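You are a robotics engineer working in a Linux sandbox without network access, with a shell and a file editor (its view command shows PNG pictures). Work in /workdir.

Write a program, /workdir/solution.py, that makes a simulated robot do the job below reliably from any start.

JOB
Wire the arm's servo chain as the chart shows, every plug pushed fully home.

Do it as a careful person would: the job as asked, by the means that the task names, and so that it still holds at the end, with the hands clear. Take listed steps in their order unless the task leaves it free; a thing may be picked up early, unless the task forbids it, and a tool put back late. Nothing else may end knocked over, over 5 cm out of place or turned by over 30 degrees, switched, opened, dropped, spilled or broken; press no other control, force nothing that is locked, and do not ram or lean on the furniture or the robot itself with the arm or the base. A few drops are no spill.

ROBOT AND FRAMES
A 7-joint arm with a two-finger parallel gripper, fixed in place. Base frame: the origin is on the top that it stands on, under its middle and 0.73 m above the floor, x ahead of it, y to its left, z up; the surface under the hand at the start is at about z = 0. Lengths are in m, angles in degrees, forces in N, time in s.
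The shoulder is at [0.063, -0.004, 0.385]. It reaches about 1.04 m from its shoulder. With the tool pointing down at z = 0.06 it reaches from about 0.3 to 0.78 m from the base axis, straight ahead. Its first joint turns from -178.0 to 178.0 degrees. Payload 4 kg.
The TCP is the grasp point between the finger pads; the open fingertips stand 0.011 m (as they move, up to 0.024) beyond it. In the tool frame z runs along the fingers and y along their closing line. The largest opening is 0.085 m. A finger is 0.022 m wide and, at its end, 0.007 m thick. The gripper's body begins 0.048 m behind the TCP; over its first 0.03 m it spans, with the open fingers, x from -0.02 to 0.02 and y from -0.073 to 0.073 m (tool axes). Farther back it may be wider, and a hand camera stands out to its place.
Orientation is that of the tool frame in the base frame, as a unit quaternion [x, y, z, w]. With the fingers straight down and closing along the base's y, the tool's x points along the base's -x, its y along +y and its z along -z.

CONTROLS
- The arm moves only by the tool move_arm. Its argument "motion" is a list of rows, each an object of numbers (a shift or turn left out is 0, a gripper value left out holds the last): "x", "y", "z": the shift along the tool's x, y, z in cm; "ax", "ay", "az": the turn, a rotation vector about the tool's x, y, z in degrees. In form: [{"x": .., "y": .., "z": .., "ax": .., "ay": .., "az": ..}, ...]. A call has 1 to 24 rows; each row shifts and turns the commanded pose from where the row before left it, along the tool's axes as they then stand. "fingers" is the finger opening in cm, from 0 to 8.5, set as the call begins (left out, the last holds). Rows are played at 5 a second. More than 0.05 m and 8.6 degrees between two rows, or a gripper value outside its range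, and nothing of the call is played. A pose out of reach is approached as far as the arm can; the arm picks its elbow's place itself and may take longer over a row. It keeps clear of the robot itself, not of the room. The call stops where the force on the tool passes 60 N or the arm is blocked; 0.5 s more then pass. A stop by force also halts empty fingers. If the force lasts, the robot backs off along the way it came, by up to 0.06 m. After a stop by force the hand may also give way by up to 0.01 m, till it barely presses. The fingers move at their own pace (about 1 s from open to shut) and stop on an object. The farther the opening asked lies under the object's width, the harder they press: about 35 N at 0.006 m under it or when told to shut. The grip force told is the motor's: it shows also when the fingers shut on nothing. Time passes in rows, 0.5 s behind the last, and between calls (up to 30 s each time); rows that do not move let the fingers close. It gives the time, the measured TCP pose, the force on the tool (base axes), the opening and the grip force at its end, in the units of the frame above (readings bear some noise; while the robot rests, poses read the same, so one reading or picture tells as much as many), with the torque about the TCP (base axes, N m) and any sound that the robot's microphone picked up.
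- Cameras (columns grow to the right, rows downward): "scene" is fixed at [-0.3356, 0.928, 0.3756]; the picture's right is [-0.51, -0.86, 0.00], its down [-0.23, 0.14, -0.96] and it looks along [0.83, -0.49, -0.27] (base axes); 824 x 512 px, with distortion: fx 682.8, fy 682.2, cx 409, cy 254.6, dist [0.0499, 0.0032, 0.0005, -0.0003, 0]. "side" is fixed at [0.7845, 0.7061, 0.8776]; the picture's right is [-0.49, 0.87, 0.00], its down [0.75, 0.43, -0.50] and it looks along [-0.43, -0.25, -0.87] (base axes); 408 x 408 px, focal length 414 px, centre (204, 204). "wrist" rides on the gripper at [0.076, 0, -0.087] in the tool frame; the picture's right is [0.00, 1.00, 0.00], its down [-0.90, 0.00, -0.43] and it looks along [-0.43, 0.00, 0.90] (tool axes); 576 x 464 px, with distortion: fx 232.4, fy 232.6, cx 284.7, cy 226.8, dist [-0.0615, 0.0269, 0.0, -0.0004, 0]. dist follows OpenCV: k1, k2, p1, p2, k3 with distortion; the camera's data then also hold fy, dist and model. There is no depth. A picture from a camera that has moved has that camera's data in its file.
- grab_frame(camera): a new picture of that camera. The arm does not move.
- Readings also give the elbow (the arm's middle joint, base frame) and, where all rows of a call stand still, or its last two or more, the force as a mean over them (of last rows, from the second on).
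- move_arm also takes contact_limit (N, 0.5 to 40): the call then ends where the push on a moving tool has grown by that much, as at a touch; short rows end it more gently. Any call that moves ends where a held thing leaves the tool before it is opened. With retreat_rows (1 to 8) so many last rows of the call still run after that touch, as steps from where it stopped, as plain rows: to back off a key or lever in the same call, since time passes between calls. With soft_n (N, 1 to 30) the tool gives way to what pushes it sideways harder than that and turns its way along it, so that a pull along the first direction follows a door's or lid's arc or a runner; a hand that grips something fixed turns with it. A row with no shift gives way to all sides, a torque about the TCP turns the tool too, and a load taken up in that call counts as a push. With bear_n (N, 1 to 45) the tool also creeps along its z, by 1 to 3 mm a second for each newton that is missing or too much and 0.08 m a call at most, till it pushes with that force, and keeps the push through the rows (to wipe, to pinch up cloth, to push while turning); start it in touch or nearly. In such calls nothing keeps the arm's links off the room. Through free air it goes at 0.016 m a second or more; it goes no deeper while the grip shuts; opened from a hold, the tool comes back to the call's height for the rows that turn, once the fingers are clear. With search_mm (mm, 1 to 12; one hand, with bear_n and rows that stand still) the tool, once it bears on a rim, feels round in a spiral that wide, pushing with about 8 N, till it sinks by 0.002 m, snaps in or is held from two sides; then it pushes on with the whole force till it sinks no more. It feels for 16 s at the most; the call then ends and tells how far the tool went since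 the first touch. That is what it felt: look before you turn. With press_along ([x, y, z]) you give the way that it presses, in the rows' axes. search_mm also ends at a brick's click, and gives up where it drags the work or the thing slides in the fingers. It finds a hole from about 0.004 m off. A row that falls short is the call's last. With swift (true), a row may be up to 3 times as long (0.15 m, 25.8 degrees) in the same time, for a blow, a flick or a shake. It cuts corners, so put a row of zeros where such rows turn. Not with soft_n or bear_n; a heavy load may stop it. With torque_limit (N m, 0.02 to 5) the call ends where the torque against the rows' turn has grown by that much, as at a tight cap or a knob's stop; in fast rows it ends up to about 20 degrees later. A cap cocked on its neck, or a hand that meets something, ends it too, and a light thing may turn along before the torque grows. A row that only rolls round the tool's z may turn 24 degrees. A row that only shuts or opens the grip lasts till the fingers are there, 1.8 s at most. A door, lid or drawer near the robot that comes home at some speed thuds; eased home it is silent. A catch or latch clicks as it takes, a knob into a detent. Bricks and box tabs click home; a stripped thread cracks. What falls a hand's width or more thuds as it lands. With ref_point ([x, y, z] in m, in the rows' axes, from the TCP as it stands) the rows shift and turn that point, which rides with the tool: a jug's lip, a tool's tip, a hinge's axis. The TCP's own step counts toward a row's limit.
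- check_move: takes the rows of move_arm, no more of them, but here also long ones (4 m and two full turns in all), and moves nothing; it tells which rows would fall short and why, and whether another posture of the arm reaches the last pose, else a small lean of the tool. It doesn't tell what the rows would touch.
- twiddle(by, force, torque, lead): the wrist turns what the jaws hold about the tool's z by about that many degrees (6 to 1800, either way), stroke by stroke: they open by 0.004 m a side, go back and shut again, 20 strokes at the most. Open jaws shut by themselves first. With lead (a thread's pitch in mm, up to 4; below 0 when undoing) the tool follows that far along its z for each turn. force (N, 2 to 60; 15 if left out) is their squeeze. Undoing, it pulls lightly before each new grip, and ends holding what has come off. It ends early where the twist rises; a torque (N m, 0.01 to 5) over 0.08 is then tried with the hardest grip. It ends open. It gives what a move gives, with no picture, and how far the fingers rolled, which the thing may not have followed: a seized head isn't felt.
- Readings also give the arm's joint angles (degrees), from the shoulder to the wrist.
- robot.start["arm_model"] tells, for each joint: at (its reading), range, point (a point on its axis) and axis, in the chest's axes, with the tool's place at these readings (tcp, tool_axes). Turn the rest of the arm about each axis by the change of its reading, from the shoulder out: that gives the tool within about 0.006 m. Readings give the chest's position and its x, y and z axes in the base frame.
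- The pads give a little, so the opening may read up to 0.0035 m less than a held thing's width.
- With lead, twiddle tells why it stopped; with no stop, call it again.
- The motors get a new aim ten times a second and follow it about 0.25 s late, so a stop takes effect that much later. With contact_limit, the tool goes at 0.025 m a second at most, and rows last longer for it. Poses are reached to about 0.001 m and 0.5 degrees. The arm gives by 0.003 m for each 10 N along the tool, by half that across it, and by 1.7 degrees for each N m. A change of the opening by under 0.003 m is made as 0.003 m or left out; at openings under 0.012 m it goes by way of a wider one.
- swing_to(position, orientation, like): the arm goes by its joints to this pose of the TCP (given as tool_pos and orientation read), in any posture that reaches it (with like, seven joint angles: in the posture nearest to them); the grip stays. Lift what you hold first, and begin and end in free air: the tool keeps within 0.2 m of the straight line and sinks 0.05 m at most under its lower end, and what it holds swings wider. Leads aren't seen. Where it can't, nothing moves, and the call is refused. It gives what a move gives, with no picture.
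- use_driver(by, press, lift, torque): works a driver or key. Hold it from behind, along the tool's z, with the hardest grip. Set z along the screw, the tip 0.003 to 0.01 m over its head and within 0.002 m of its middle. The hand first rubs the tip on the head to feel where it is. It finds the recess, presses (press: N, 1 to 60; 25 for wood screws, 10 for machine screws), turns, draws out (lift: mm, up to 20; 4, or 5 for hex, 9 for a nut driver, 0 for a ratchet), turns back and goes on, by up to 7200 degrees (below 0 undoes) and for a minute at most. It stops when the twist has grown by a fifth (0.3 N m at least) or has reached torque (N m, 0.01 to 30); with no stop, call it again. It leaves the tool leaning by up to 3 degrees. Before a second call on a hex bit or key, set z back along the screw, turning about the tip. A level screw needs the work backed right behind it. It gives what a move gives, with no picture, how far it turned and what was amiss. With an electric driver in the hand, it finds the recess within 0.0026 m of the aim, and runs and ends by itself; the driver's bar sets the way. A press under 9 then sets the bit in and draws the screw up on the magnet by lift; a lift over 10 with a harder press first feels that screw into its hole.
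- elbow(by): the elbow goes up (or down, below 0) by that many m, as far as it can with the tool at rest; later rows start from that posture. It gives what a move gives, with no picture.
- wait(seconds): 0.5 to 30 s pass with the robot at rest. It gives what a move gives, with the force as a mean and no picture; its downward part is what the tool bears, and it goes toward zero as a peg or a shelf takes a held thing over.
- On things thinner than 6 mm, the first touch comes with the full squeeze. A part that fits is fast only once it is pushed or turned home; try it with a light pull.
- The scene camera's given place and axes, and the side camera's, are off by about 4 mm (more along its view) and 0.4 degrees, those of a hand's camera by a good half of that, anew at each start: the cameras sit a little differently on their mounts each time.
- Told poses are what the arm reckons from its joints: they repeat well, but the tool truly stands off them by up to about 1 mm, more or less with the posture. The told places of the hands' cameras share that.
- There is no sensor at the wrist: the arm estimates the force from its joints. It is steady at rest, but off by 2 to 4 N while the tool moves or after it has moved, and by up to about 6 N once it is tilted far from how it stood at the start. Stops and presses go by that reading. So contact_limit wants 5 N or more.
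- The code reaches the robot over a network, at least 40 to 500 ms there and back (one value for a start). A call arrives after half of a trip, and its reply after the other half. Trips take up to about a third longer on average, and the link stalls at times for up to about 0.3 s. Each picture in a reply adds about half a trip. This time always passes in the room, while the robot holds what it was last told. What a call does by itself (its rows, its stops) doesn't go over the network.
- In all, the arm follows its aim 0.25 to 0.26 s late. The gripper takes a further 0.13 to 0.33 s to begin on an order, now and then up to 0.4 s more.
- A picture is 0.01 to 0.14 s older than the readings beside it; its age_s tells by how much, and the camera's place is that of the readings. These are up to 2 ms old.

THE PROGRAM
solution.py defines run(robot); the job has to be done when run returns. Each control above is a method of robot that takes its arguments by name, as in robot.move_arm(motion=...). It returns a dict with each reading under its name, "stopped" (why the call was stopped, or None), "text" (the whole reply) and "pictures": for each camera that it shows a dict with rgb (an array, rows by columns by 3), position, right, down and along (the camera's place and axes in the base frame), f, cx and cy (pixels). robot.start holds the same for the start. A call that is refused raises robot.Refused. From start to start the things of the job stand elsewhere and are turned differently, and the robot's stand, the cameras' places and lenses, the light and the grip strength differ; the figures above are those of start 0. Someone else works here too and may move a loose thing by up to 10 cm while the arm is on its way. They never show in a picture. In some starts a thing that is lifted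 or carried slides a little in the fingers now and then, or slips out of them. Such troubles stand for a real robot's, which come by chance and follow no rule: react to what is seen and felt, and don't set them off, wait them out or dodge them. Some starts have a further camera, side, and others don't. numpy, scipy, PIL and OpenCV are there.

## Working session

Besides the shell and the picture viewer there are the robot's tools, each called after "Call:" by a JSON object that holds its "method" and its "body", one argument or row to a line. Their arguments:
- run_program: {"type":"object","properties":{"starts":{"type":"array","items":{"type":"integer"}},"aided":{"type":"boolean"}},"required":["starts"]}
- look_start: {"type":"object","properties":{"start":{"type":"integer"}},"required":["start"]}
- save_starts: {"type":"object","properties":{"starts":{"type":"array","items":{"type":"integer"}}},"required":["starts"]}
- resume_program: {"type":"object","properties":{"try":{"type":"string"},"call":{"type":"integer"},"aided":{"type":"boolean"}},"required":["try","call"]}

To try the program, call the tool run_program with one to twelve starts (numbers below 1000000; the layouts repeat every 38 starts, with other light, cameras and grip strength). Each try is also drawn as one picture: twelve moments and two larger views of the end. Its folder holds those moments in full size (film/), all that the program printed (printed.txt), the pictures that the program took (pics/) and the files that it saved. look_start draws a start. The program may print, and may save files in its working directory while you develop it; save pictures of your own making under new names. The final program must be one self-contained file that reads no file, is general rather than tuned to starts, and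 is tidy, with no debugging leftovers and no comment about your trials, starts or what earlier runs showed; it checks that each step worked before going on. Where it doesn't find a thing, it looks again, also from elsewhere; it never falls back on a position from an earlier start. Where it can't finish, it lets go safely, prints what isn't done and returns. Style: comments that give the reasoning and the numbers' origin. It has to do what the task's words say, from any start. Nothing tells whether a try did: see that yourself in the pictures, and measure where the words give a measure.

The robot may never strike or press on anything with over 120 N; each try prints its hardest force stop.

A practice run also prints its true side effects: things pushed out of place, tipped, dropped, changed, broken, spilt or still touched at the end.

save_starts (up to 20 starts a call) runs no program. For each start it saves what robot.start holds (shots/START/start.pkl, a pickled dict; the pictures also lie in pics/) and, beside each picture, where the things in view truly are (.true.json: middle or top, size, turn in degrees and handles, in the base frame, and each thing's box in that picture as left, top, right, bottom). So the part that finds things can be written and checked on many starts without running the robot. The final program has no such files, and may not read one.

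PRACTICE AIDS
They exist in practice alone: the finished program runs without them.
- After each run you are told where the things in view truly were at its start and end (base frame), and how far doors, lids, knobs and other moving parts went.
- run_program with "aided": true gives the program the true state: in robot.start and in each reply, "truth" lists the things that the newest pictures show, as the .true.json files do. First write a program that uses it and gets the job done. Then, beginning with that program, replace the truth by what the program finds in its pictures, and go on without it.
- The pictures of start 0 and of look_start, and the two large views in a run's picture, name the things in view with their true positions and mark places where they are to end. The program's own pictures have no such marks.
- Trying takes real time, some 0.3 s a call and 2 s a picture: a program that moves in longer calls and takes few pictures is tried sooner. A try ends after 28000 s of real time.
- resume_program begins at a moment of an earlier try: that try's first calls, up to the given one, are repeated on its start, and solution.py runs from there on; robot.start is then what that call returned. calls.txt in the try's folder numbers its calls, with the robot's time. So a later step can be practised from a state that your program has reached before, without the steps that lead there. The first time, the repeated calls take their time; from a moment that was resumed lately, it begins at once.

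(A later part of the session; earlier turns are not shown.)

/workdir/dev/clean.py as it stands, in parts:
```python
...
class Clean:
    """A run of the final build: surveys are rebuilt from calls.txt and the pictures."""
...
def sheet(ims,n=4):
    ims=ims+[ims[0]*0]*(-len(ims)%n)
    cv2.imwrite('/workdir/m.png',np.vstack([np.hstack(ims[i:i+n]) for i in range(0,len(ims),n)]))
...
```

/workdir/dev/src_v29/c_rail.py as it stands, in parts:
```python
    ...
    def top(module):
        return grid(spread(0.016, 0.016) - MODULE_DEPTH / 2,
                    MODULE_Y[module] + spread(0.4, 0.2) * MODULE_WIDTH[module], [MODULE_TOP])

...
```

Call:
{"method": "run_program", "body": {
  "starts": [205,168,180,222,195,166,183,174,172,169,182,194]
}}

```text
start 205: the program ran to its end; ended at 1121 s after 436 calls; force stops 0; side effects: none; picture: runs/047_start205/film.png
truly, at the start (base frame, m): power lead middle [0.603, -0.619, 0.003]; power plug middle [0.515, -0.67, 0.008], turned 104.0 degrees; power plug middle [0.495, -0.627, 0.008], turned 103.0 degrees; bus lead middle [0.603, -0.586, 0.006]; bus plug middle [0.5, -0.543, 0.008], turned 55.0 degrees; bus plug middle [0.534, -0.511, 0.008], turned 63.0 degrees; bus lead middle [0.615, -0.473, 0.003]; bus plug middle [0.51, -0.452, 0.008], turned 66.0 degrees; bus plug middle [0.529, -0.408, 0.008], turned 66.0 degrees; bus lead middle [0.654, -0.295, 0.003]; bus plug middle [0.549, -0.317, 0.008], turned 89.0 degrees; bus plug middle [0.55, -0.269, 0.008], turned 89.0 degrees; bus lead middle [0.58, -0.239, 0.003]; bus plug middle [0.471, -0.251, 0.008], turned 76.0 degrees; bus plug middle [0.482, -0.204, 0.008], turned 76.0 degrees; ballast slug middle [0.495, 0.035, 0.015],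 turned 0.0 degrees
truly, at the end (base frame, m): power lead middle [0.527, -0.653, 0.023]; power plug middle [0.427, -0.695, 0.042], turned 90.0 degrees; power plug middle [0.427, -0.608, 0.042], turned 88.0 degrees; bus lead middle [0.521, -0.485, 0.025]; bus plug middle [0.425, -0.573, 0.042], turned 90.0 degrees; bus plug middle [0.426, -0.397, 0.042], turned 89.0 degrees; bus lead middle [0.524, -0.431, 0.022]; bus plug middle [0.426, -0.499, 0.042], turned 89.0 degrees; bus plug middle [0.425, -0.363, 0.042], turned 90.0 degrees; bus lead middle [0.521, -0.38, 0.024]; bus plug middle [0.426, -0.465, 0.042], turned 90.0 degrees; bus plug middle [0.426, -0.295, 0.042], turned 90.0 degrees; bus lead middle [0.527, -0.216, 0.023]; bus plug middle [0.425, -0.261, 0.042], turned 90.0 degrees; bus plug middle [0.425, -0.193, 0.042], turned 90.0 degrees; target cube middle [0.381, -0.89, 0.016], turned 105.0 degrees
The chain is wired, all plugs home.

start 168: the program ran to its end; ended at 1035 s after 431 calls; force stops 0; side effects: none; picture: runs/047_start168/film.png
truly, at the start (base frame, m): power lead middle [0.869, -0.054, 0.003]; power plug middle [0.847, -0.158, 0.008], turned 155.0 degrees; power plug middle [0.804, -0.137, 0.008], turned 154.0 degrees; bus lead middle [0.86, 0.029, 0.004]; bus plug middle [0.774, -0.037, 0.008], turned 116.0 degrees; bus plug middle [0.762, -0.007, 0.008], turned 123.0 degrees; bus lead middle [0.792, 0.104, 0.003]; bus plug middle [0.696, 0.055, 0.008], turned 104.0 degrees; bus plug middle [0.684, 0.102, 0.008], turned 104.0 degrees; bus lead middle [0.631, 0.238, 0.003]; bus plug middle [0.6, 0.135, 0.008], turned 150.0 degrees; bus plug middle [0.558, 0.159, 0.008], turned 150.0 degrees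; bus lead middle [0.542, 0.363, 0.003]; bus plug middle [0.507, 0.261, 0.008], turned 148.0 degrees; bus plug middle [0.466, 0.287, 0.008], turned 148.0 degrees; ballast slug middle [0.325, 0.375, 0.015], turned 45.0 degrees
truly, at the end (base frame, m): power lead middle [0.833, -0.088, 0.022]; power plug middle [0.793, -0.189, 0.042], turned 135.0 degrees; power plug middle [0.732, -0.127, 0.042], turned 134.0 degrees; bus lead middle [0.711, 0.025, 0.025]; bus plug middle [0.706, -0.104, 0.042], turned 135.0 degrees; bus plug middle [0.582, 0.02, 0.042], turned 134.0 degrees; bus lead middle [0.675, 0.065, 0.022]; bus plug middle [0.654, -0.052, 0.042], turned 135.0 degrees; bus plug middle [0.558, 0.044, 0.042], turned 135.0 degrees; bus lead middle [0.637, 0.099, 0.024]; bus plug middle [0.63, -0.028, 0.042], turned 135.0 degrees; bus plug middle [0.51, 0.092, 0.042], turned 135.0 degrees; bus lead middle [0.534, 0.212, 0.023]; bus plug middle [0.486, 0.116, 0.042], turned 135.0 degrees; bus plug middle [0.438, 0.164, 0.042], turned 135.0 degrees; target cube middle [0.899, -0.36, 0.016], turned 150.0 degrees
The chain is wired, all plugs home.

start 180: the program ran to its end; ended at 1062 s after 430 calls; force stops 0; side effects: none; picture: runs/047_start180/film.png
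truly, at the start (base frame, m): power lead middle [0.886, -0.06, 0.003]; power plug middle [0.857, -0.162, 0.008], turned 151.0 degrees; power plug middle [0.815, -0.138, 0.008], turned 151.0 degrees; bus lead middle [0.796, 0.028, 0.003]; bus plug middle [0.746, -0.067, 0.008], turned 139.0 degrees; bus plug middle [0.709, -0.036, 0.008], turned 139.0 degrees; bus lead middle [0.721, 0.138, 0.003]; bus plug middle [0.708, 0.031, 0.008], turned 160.0 degrees; bus plug middle [0.662, 0.048, 0.008], turned 160.0 degrees; bus lead middle [0.61, 0.236, 0.003]; bus plug middle [0.594, 0.129, 0.008], turned 159.0 degrees; bus plug middle [0.549, 0.147, 0.008], turned 159.0 degrees; bus lead middle [0.601, 0.337, 0.003]; bus plug middle [0.545, 0.245, 0.008], turned 136.0 degrees; bus plug middle [0.51, 0.278, 0.008], turned 136.0 degrees; wiring chart middle [0.481, -0.186, 0.133], turned 132.0 degrees
truly, at the end (base frame, m): power lead middle [0.833, -0.087, 0.023]; power plug middle [0.794, -0.189, 0.043], turned 135.0 degrees; power plug middle [0.731, -0.127, 0.042], turned 135.0 degrees; bus lead middle [0.711, 0.025, 0.024]; bus plug middle [0.706, -0.104, 0.042], turned 135.0 degrees; bus plug middle [0.582, 0.02, 0.042], turned 135.0 degrees; bus lead middle [0.678, 0.063, 0.021]; bus plug middle [0.654, -0.052, 0.042], turned 135.0 degrees; bus plug middle [0.557, 0.044, 0.042], turned 135.0 degrees; bus lead middle [0.637, 0.1, 0.025]; bus plug middle [0.63, -0.028, 0.042], turned 135.0 degrees; bus plug middle [0.509, 0.092, 0.042], turned 135.0 degrees; bus lead middle [0.534, 0.213, 0.023]; bus plug middle [0.485, 0.116, 0.042], turned 135.0 degrees; bus plug middle [0.437, 0.164, 0.042], turned 135.0 degrees; wiring chart middle [0.481, -0.186, 0.133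], turned 132.0 degrees
The chain is wired, all plugs home.

start 222: the program ran to its end; ended at 1499 s after 511 calls; force stops 0; side effects: none; picture: runs/047_start222/film.png
truly, at the start (base frame, m): power lead middle [0.942, -0.063, 0.003]; power plug middle [0.87, -0.14, 0.008], turned 124.0 degrees; power plug middle [0.843, -0.1, 0.008], turned 124.0 degrees; bus lead middle [0.848, 0.084, 0.003]; bus plug middle [0.765, 0.016, 0.008], turned 116.0 degrees; bus plug middle [0.744, 0.059, 0.008], turned 116.0 degrees; bus lead middle [0.749, 0.105, 0.003]; bus plug middle [0.657, 0.049, 0.008], turned 109.0 degrees; bus plug middle [0.642, 0.095, 0.008], turned 109.0 degrees; bus lead middle [0.619, 0.235, 0.003]; bus plug middle [0.56, 0.145, 0.008], turned 134.0 degrees; bus plug middle [0.527, 0.18, 0.008], turned 134.0 degrees; bus lead middle [0.638, 0.334, 0.003]; bus plug middle [0.563, 0.258, 0.008], turned 123.0 degrees; bus plug middle [0.537, 0.298, 0.008], turned 123.0 degrees; ballast slug middle [0.325, 0.375, 0.015], turned 45.0 degrees
truly, at the end (base frame, m): power lead middle [0.835, -0.089, 0.023]; power plug middle [0.794, -0.19, 0.042], turned 135.0 degrees; power plug middle [0.732, -0.128, 0.042], turned 132.0 degrees; bus lead middle [0.711, 0.025, 0.025]; bus plug middle [0.706, -0.104, 0.042], turned 135.0 degrees; bus plug middle [0.582, 0.02, 0.042], turned 133.0 degrees; bus lead middle [0.676, 0.065, 0.021]; bus plug middle [0.654, -0.052, 0.041], turned 135.0 degrees; bus plug middle [0.558, 0.044, 0.042], turned 135.0 degrees; bus lead middle [0.637, 0.099, 0.024]; bus plug middle [0.63, -0.028, 0.042], turned 135.0 degrees; bus plug middle [0.51, 0.092, 0.042], turned 135.0 degrees; bus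 lead middle [0.534, 0.212, 0.022]; bus plug middle [0.486, 0.116, 0.042], turned 135.0 degrees; bus plug middle [0.438, 0.164, 0.042], turned 135.0 degrees; target cube middle [0.899, -0.36, 0.016], turned 150.0 degrees
Looking again: the fingers did not close on the lead alone.
Looking again: the fingers did not close on the lead alone.
The chain is wired, all plugs home.

start 195: the program ran to its end; ended at 1170 s after 467 calls; force stops 0; side effects: none; picture: runs/047_start195/film.png
truly, at the start (base frame, m): power lead middle [0.648, 0.075, 0.005]; power plug middle [0.592, -0.001, 0.008], turned 124.0 degrees; power plug middle [0.548, 0.019, 0.008], turned 129.0 degrees; bus lead middle [0.63, 0.115, 0.004]; bus plug middle [0.524, 0.135, 0.008], turned 68.0 degrees; bus plug middle [0.545, 0.179, 0.008], turned 69.0 degrees; bus lead middle [0.595, 0.284, 0.003]; bus plug middle [0.488, 0.275, 0.008], turned 82.0 degrees; bus plug middle [0.495, 0.323, 0.008], turned 82.0 degrees; bus lead middle [0.604, 0.413, 0.003]; bus plug middle [0.504, 0.397, 0.008], turned 97.0 degrees; bus plug middle [0.498, 0.445, 0.008], turned 97.0 degrees; bus lead middle [0.71, 0.428, 0.003]; bus plug middle [0.609, 0.465, 0.008], turned 57.0 degrees; bus plug middle [0.635, 0.505, 0.008], turned 57.0 degrees; wiring chart middle [0.239, 0.214, 0.133], turned 95.0 degrees
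truly, at the end (base frame, m): power lead middle [0.527, 0.048, 0.022]; power plug middle [0.427, 0.005, 0.042], turned 90.0 degrees; power plug middle [0.427, 0.093, 0.042], turned 90.0 degrees; bus lead middle [0.52, 0.215, 0.025]; bus plug middle [0.425, 0.127, 0.042], turned 90.0 degrees; bus plug middle [0.425, 0.303, 0.042], turned 90.0 degrees; bus lead middle [0.524, 0.269, 0.022]; bus plug middle [0.425, 0.201, 0.042], turned 90.0 degrees; bus plug middle [0.425, 0.337, 0.042], turned 90.0 degrees; bus lead middle [0.521, 0.314, 0.025]; bus plug middle [0.425, 0.235, 0.042], turned 90.0 degrees; bus plug middle [0.425, 0.405, 0.042], turned 90.0 degrees; bus lead middle [0.528, 0.472, 0.022]; bus plug middle [0.425, 0.439, 0.042], turned 90.0 degrees; bus plug middle [0.425, 0.507, 0.042], turned 90.0 degrees; wiring chart middle [0.239, 0.214, 0.133], turned 95.0 degrees
The chain is wired, all plugs home.

start 166: the program ran to its end; ended at 1107 s after 429 calls; force stops 0; side effects: none; picture: runs/047_start166/film.png
truly, at the start (base frame, m): power lead middle [0.658, 0.092, 0.003]; power plug middle [0.59, 0.011, 0.008], turned 127.0 degrees; power plug middle [0.561, 0.05, 0.008], turned 127.0 degrees; bus lead middle [0.6, 0.079, 0.007]; bus plug middle [0.496, 0.116, 0.008], turned 51.0 degrees; bus plug middle [0.527, 0.153, 0.008], turned 51.0 degrees; bus lead middle [0.622, 0.271, 0.003]; bus plug middle [0.522, 0.231, 0.008], turned 99.0 degrees; bus plug middle [0.516, 0.279, 0.008], turned 98.0 degrees; bus lead middle [0.656, 0.366, 0.003]; bus plug middle [0.55, 0.348, 0.008], turned 85.0 degrees; bus plug middle [0.554, 0.394, 0.008], turned 87.0 degrees; bus lead middle [0.703, 0.502, 0.003]; bus plug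 middle [0.605, 0.457, 0.008], turned 102.0 degrees; bus plug middle [0.596, 0.504, 0.008], turned 102.0 degrees; wiring chart middle [0.203, 0.317, 0.133], turned 92.0 degrees
truly, at the end (base frame, m): power lead middle [0.527, 0.049, 0.022]; power plug middle [0.427, 0.005, 0.042], turned 90.0 degrees; power plug middle [0.427, 0.093, 0.042], turned 90.0 degrees; bus lead middle [0.52, 0.222, 0.028]; bus plug middle [0.425, 0.127, 0.042], turned 90.0 degrees; bus plug middle [0.425, 0.303, 0.042], turned 90.0 degrees; bus lead middle [0.524, 0.269, 0.022]; bus plug middle [0.425, 0.201, 0.042], turned 90.0 degrees; bus plug middle [0.425, 0.337, 0.042], turned 90.0 degrees; bus lead middle [0.521, 0.32, 0.024]; bus plug middle [0.425, 0.235, 0.042], turned 90.0 degrees; bus plug middle [0.425, 0.405, 0.042], turned 90.0 degrees; bus lead middle [0.528, 0.473, 0.022]; bus plug middle [0.426, 0.439, 0.042], turned 90.0 degrees; bus plug middle [0.425, 0.507, 0.042], turned 90.0 degrees; target cube middle [0.381, -0.19, 0.016], turned 105.0 degrees
The chain is wired, all plugs home.

start 183: the program ran to its end; ended at 1572 s after 541 calls; force stops 0; side effects: none; picture: runs/047_start183/film.png
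truly, at the start (base frame, m): power lead middle [0.618, 0.088, 0.002]; power plug middle [0.532, 0.028, 0.008], turned 112.0 degrees; power plug middle [0.514, 0.072, 0.008], turned 112.0 degrees; bus lead middle [0.518, 0.128, 0.003]; bus plug middle [0.423, 0.086, 0.008], turned 100.0 degrees; bus plug middle [0.407, 0.132, 0.008], turned 96.0 degrees; bus lead middle [0.533, 0.191, 0.004]; bus plug middle [0.429, 0.205, 0.008], turned 70.0 degrees; bus plug middle [0.438, 0.239, 0.008], turned 75.0 degrees; bus lead middle [0.548, 0.338, 0.003]; bus plug middle [0.441, 0.352, 0.008], turned 69.0 degrees; bus plug middle [0.458, 0.397, 0.008], turned 69.0 degrees; bus lead middle [0.549, 0.507, 0.003]; bus plug middle [0.448, 0.471, 0.008], turned 97.0 degrees; bus plug middle [0.442, 0.519, 0.008], turned 97.0 degrees; wiring chart middle [0.129, 0.394, 0.133], turned 93.0 degrees
truly, at the end (base frame, m): power lead middle [0.427, 0.049, 0.022]; power plug middle [0.327, 0.005, 0.042], turned 90.0 degrees; power plug middle [0.327, 0.093, 0.042], turned 90.0 degrees; bus lead middle [0.42, 0.215, 0.024]; bus plug middle [0.325, 0.127, 0.042], turned 90.0 degrees; bus plug middle [0.325, 0.303, 0.042], turned 90.0 degrees; bus lead middle [0.424, 0.268, 0.022]; bus plug middle [0.326, 0.201, 0.042], turned 90.0 degrees; bus plug middle [0.325, 0.337, 0.042], turned 90.0 degrees; bus lead middle [0.421, 0.319, 0.025]; bus plug middle [0.325, 0.235, 0.042], turned 90.0 degrees; bus plug middle [0.326, 0.405, 0.042], turned 90.0 degrees; bus lead middle [0.428, 0.472, 0.023]; bus plug middle [0.325, 0.439, 0.042], turned 90.0 degrees; bus plug middle [0.325, 0.507, 0.042], turned 90.0 degrees; target cube middle [0.281, -0.19, 0.016], turned 105.0 degrees
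The chain is wired, all plugs home.

start 174: the program ran to its end; ended at 1227 s after 469 calls; force stops 0; side effects: none; picture: runs/047_start174/film.png
truly, at the start (base frame, m): power lead middle [0.642, 0.006, 0.003]; power plug middle [0.537, 0.022, 0.008], turned 68.0 degrees; power plug middle [0.555, 0.067, 0.008], turned 68.0 degrees; bus lead middle [0.604, 0.128, 0.003]; bus plug middle [0.499, 0.153, 0.008], turned 64.0 degrees; bus plug middle [0.521, 0.196, 0.008], turned 64.0 degrees; bus lead middle [0.633, 0.348, 0.003]; bus plug middle [0.547, 0.283, 0.008], turned 114.0 degrees; bus plug middle [0.527, 0.327, 0.008], turned 114.0 degrees; bus lead middle [0.568, 0.468, 0.009]; bus plug middle [0.485, 0.4, 0.008], turned 114.0 degrees; bus plug middle [0.466, 0.444, 0.008], turned 114.0 degrees; bus lead middle [0.657, 0.504, 0.003]; bus plug middle [0.55, 0.489, 0.008], turned 85.0 degrees; bus plug middle [0.554, 0.537, 0.008], turned 85.0 degrees; target cube middle [0.557, -0.19, 0.016], turned 87.0 degrees
truly, at the end (base frame, m): power lead middle [0.527, 0.049, 0.022]; power plug middle [0.427, 0.005, 0.042], turned 90.0 degrees; power plug middle [0.427, 0.093, 0.042], turned 90.0 degrees; bus lead middle [0.52, 0.215, 0.024]; bus plug middle [0.425, 0.127, 0.042], turned 90.0 degrees; bus plug middle [0.425, 0.303, 0.042], turned 90.0 degrees; bus lead middle [0.524, 0.269, 0.022]; bus plug middle [0.426, 0.201, 0.042], turned 90.0 degrees; bus plug middle [0.425, 0.337, 0.042], turned 90.0 degrees; bus lead middle [0.522, 0.322, 0.029]; bus plug middle [0.425, 0.235, 0.042], turned 90.0 degrees; bus plug middle [0.425, 0.405, 0.042], turned 90.0 degrees; bus lead middle [0.528, 0.472, 0.022]; bus plug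 middle [0.425, 0.439, 0.042], turned 90.0 degrees; bus plug middle [0.426, 0.507, 0.042], turned 90.0 degrees; wiring chart middle [0.231, 0.231, 0.133], turned 86.0 degrees
The chain is wired, all plugs home.

start 172: the program ran to its end; ended at 1181 s after 468 calls; force stops 0; side effects: none; picture: runs/047_start172/film.png
truly, at the start (base frame, m): power lead middle [0.564, -0.041, 0.003]; power plug middle [0.463, -0.007, 0.008], turned 58.0 degrees; power plug middle [0.489, 0.034, 0.008], turned 58.0 degrees; bus lead middle [0.605, 0.133, 0.003]; bus plug middle [0.502, 0.102, 0.008], turned 94.0 degrees; bus plug middle [0.499, 0.15, 0.008], turned 94.0 degrees; bus lead middle [0.59, 0.244, 0.004]; bus plug middle [0.481, 0.222, 0.008], turned 90.0 degrees; bus plug middle [0.488, 0.269, 0.008], turned 90.0 degrees; bus lead middle [0.65, 0.295, 0.005]; bus plug middle [0.556, 0.321, 0.008], turned 56.0 degrees; bus plug middle [0.561, 0.365, 0.008], turned 64.0 degrees; bus lead middle [0.59, 0.467, 0.003]; bus plug middle [0.483, 0.476, 0.008], turned 72.0 degrees; bus plug middle [0.498, 0.522, 0.008], turned 72.0 degrees; wiring chart middle [0.238, 0.231, 0.133], turned 91.0 degrees
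truly, at the end (base frame, m): power lead middle [0.527, 0.049, 0.022]; power plug middle [0.427, 0.005, 0.042], turned 90.0 degrees; power plug middle [0.427, 0.093, 0.042], turned 90.0 degrees; bus lead middle [0.52, 0.216, 0.025]; bus plug middle [0.425, 0.127, 0.042], turned 90.0 degrees; bus plug middle [0.425, 0.303, 0.042], turned 90.0 degrees; bus lead middle [0.524, 0.27, 0.022]; bus plug middle [0.425, 0.201, 0.042], turned 90.0 degrees; bus plug middle [0.425, 0.337, 0.042], turned 90.0 degrees; bus lead middle [0.521, 0.319, 0.024]; bus plug middle [0.425, 0.235, 0.042], turned 90.0 degrees; bus plug middle [0.425, 0.405, 0.042], turned 90.0 degrees; bus lead middle [0.528, 0.473, 0.022]; bus plug middle [0.426, 0.439, 0.042], turned 90.0 degrees; bus plug middle [0.425, 0.507, 0.042], turned 90.0 degrees; wiring chart middle [0.238, 0.231, 0.133], turned 91.0 degrees
Looking again: the fingers did not close on the lead alone.
The chain is wired, all plugs home.

start 169: the program ran to its end; ended at 1145 s after 459 calls; force stops 0; side effects: none; picture: runs/047_start169/film.png
truly, at the start (base frame, m): power lead middle [0.598, 0.066, 0.003]; power plug middle [0.508, 0.011, 0.008], turned 108.0 degrees; power plug middle [0.492, 0.057, 0.008], turned 108.0 degrees; bus lead middle [0.67, 0.187, 0.003]; bus plug middle [0.566, 0.157, 0.008], turned 95.0 degrees; bus plug middle [0.566, 0.203, 0.008], turned 96.0 degrees; bus lead middle [0.61, 0.264, 0.003]; bus plug middle [0.503, 0.266, 0.008], turned 74.0 degrees; bus plug middle [0.514, 0.313, 0.008], turned 75.0 degrees; bus lead middle [0.619, 0.385, 0.004]; bus plug middle [0.513, 0.373, 0.008], turned 84.0 degrees; bus plug middle [0.517, 0.421, 0.008], turned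 82.0 degrees; bus lead middle [0.572, 0.445, 0.003]; bus plug middle [0.469, 0.472, 0.008], turned 61.0 degrees; bus plug middle [0.49, 0.516, 0.008], turned 62.0 degrees; wiring chart middle [0.248, 0.339, 0.133], turned 92.0 degrees
truly, at the end (base frame, m): power lead middle [0.527, 0.049, 0.022]; power plug middle [0.427, 0.005, 0.042], turned 90.0 degrees; power plug middle [0.427, 0.093, 0.042], turned 89.0 degrees; bus lead middle [0.52, 0.216, 0.024]; bus plug middle [0.425, 0.127, 0.042], turned 90.0 degrees; bus plug middle [0.425, 0.303, 0.042], turned 90.0 degrees; bus lead middle [0.524, 0.269, 0.022]; bus plug middle [0.425, 0.201, 0.042], turned 90.0 degrees; bus plug middle [0.425, 0.337, 0.042], turned 90.0 degrees; bus lead middle [0.521, 0.321, 0.025]; bus plug middle [0.425, 0.235, 0.042], turned 90.0 degrees; bus plug middle [0.425, 0.405, 0.042], turned 90.0 degrees; bus lead middle [0.528, 0.472, 0.023]; bus plug middle [0.425, 0.439, 0.042], turned 90.0 degrees; bus plug middle [0.425, 0.507, 0.042], turned 90.0 degrees; target cube middle [0.381, -0.19, 0.016], turned 105.0 degrees
The chain is wired, all plugs home.

start 182: the program ran to its end; ended at 988 s after 412 calls; force stops 0; side effects: none; picture: runs/047_start182/film.png
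truly, at the start (base frame, m): power lead middle [0.505, 0.534, 0.003]; power plug middle [0.566, 0.447, 0.008], turned -158.0 degrees; power plug middle [0.522, 0.429, 0.008], turned -158.0 degrees; bus lead middle [0.473, 0.466, 0.005]; bus plug middle [0.514, 0.366, 0.008], turned -175.0 degrees; bus plug middle [0.467, 0.361, 0.008], turned -175.0 degrees; bus lead middle [0.365, 0.543, 0.003]; bus plug middle [0.385, 0.438, 0.008], turned 178.0 degrees; bus plug middle [0.337, 0.44, 0.008], turned 178.0 degrees; bus lead middle [0.256, 0.484, 0.003]; bus plug middle [0.237, 0.379, 0.008], turned 157.0 degrees; bus plug middle [0.193, 0.398, 0.008], turned 157.0 degrees; bus lead middle [0.024, 0.477, 0.003]; bus plug middle [0.07, 0.38, 0.008], turned -168.0 degrees; bus plug middle [0.023, 0.37, 0.008], turned -168.0 degrees; wiring chart middle [0.363, 0.098, 0.133], turned -167.0 degrees
truly, at the end (base frame, m): power lead middle [0.553, 0.427, 0.022]; power plug middle [0.595, 0.328, 0.042], turned -180.0 degrees; power plug middle [0.507, 0.327, 0.042], turned 180.0 degrees; bus lead middle [0.381, 0.421, 0.027]; bus plug middle [0.473, 0.326, 0.042], turned -180.0 degrees; bus plug middle [0.297, 0.326, 0.042], turned 180.0 degrees; bus lead middle [0.331, 0.424, 0.022]; bus plug middle [0.399, 0.326, 0.042], turned -180.0 degrees; bus plug middle [0.263, 0.326, 0.042], turned 180.0 degrees; bus lead middle [0.28, 0.421, 0.024]; bus plug middle [0.365, 0.326, 0.042], turned -180.0 degrees; bus plug middle [0.195, 0.326, 0.042], turned 180.0 degrees; bus lead middle [0.127, 0.428, 0.022]; bus plug middle [0.161, 0.326, 0.042], turned -180.0 degrees; bus plug middle [0.093, 0.326, 0.042], turned 180.0 degrees; target cube middle [0.79, 0.281, 0.016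], turned -165.0 degrees
The chain is wired, all plugs home.

start 194: the program ran to its end; ended at 1049 s after 412 calls; force stops 0; side effects: none; picture: runs/047_start194/film.png
truly, at the start (base frame, m): power lead middle [0.694, 0.092, 0.003]; power plug middle [0.625, 0.013, 0.008], turned 126.0 degrees; power plug middle [0.596, 0.052, 0.008], turned 126.0 degrees; bus lead middle [0.607, 0.126, 0.003]; bus plug middle [0.496, 0.122, 0.008], turned 62.0 degrees; bus plug middle [0.519, 0.164, 0.008], turned 62.0 degrees; bus lead middle [0.622, 0.29, 0.003]; bus plug middle [0.521, 0.254, 0.008], turned 97.0 degrees; bus plug middle [0.515, 0.301, 0.008], turned 97.0 degrees; bus lead middle [0.579, 0.388, 0.003]; bus plug middle [0.476, 0.363, 0.008], turned 95.0 degrees; bus plug middle [0.473, 0.406, 0.008], turned 88.0 degrees; bus lead middle [0.621, 0.458, 0.003]; bus plug middle [0.513, 0.474, 0.008], turned 69.0 degrees; bus plug middle [0.533, 0.517, 0.008], turned 69.0 degrees; wiring chart middle [0.192, 0.315, 0.133], turned 96.0 degrees
truly, at the end (base frame, m): power lead middle [0.527, 0.049, 0.022]; power plug middle [0.427, 0.005, 0.042], turned 90.0 degrees; power plug middle [0.427, 0.093, 0.042], turned 90.0 degrees; bus lead middle [0.516, 0.232, 0.023]; bus plug middle [0.425, 0.127, 0.042], turned 90.0 degrees; bus plug middle [0.425, 0.303, 0.042], turned 90.0 degrees; bus lead middle [0.523, 0.259, 0.022]; bus plug middle [0.425, 0.201, 0.042], turned 90.0 degrees; bus plug middle [0.425, 0.337, 0.042], turned 90.0 degrees; bus lead middle [0.521, 0.32, 0.024]; bus plug middle [0.425, 0.235, 0.042], turned 90.0 degrees; bus plug middle [0.425, 0.405, 0.042], turned 90.0 degrees; bus lead middle [0.528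, 0.473, 0.022]; bus plug middle [0.425, 0.439, 0.042], turned 90.0 degrees; bus plug middle [0.425, 0.507, 0.042], turned 90.0 degrees; target cube middle [0.381, -0.19, 0.016], turned 105.0 degrees
The chain is wired, all plugs home.
```

```bash
cd /workdir; cp solution.py dev/final_v33.py; cp -r src dev/src_v33; cd dev; python - <<'E'
from clean import *
ims=[]
for n,ks in (('047_start183',None),('047_start222',None)):
    r=Clean(n); print(n,[(k,r.call[s['pics'][1]-1]-r.call[r.surveys[k-1]['pics'][1]-1] if k else 0) for k,s in enumerate(r.surveys)])
    N=len(r.surveys)
    for k in (range(N-13,N-1) if n.endswith('183') else list(range(N-9,N-1))+[0]*0):
        im=top(r,k,px=0.0016,lines=False)[10:]; cv2.putText(im,'%s s%d'%(n[-3:],k),(5,30),0,0.6,(0,255,255),2); ims.append(im)
sheet(ims,4)
E
```

```text
047_start183 [(0, 0), (1, 29), (2, 27), (3, 27), (4, 37), (5, 37), (6, 37), (7, 37), (8, 37), (9, 37), (10, 20), (11, 27), (12, 27), (13, 128)]
047_start222 [(0, 0), (1, 27), (2, 26), (3, 26), (4, 26), (5, 26), (6, 26), (7, 21), (8, 21), (9, 26), (10, 19), (11, 26), (12, 19), (13, 19), (14, 26), (15, 26), (16, 127)]
```

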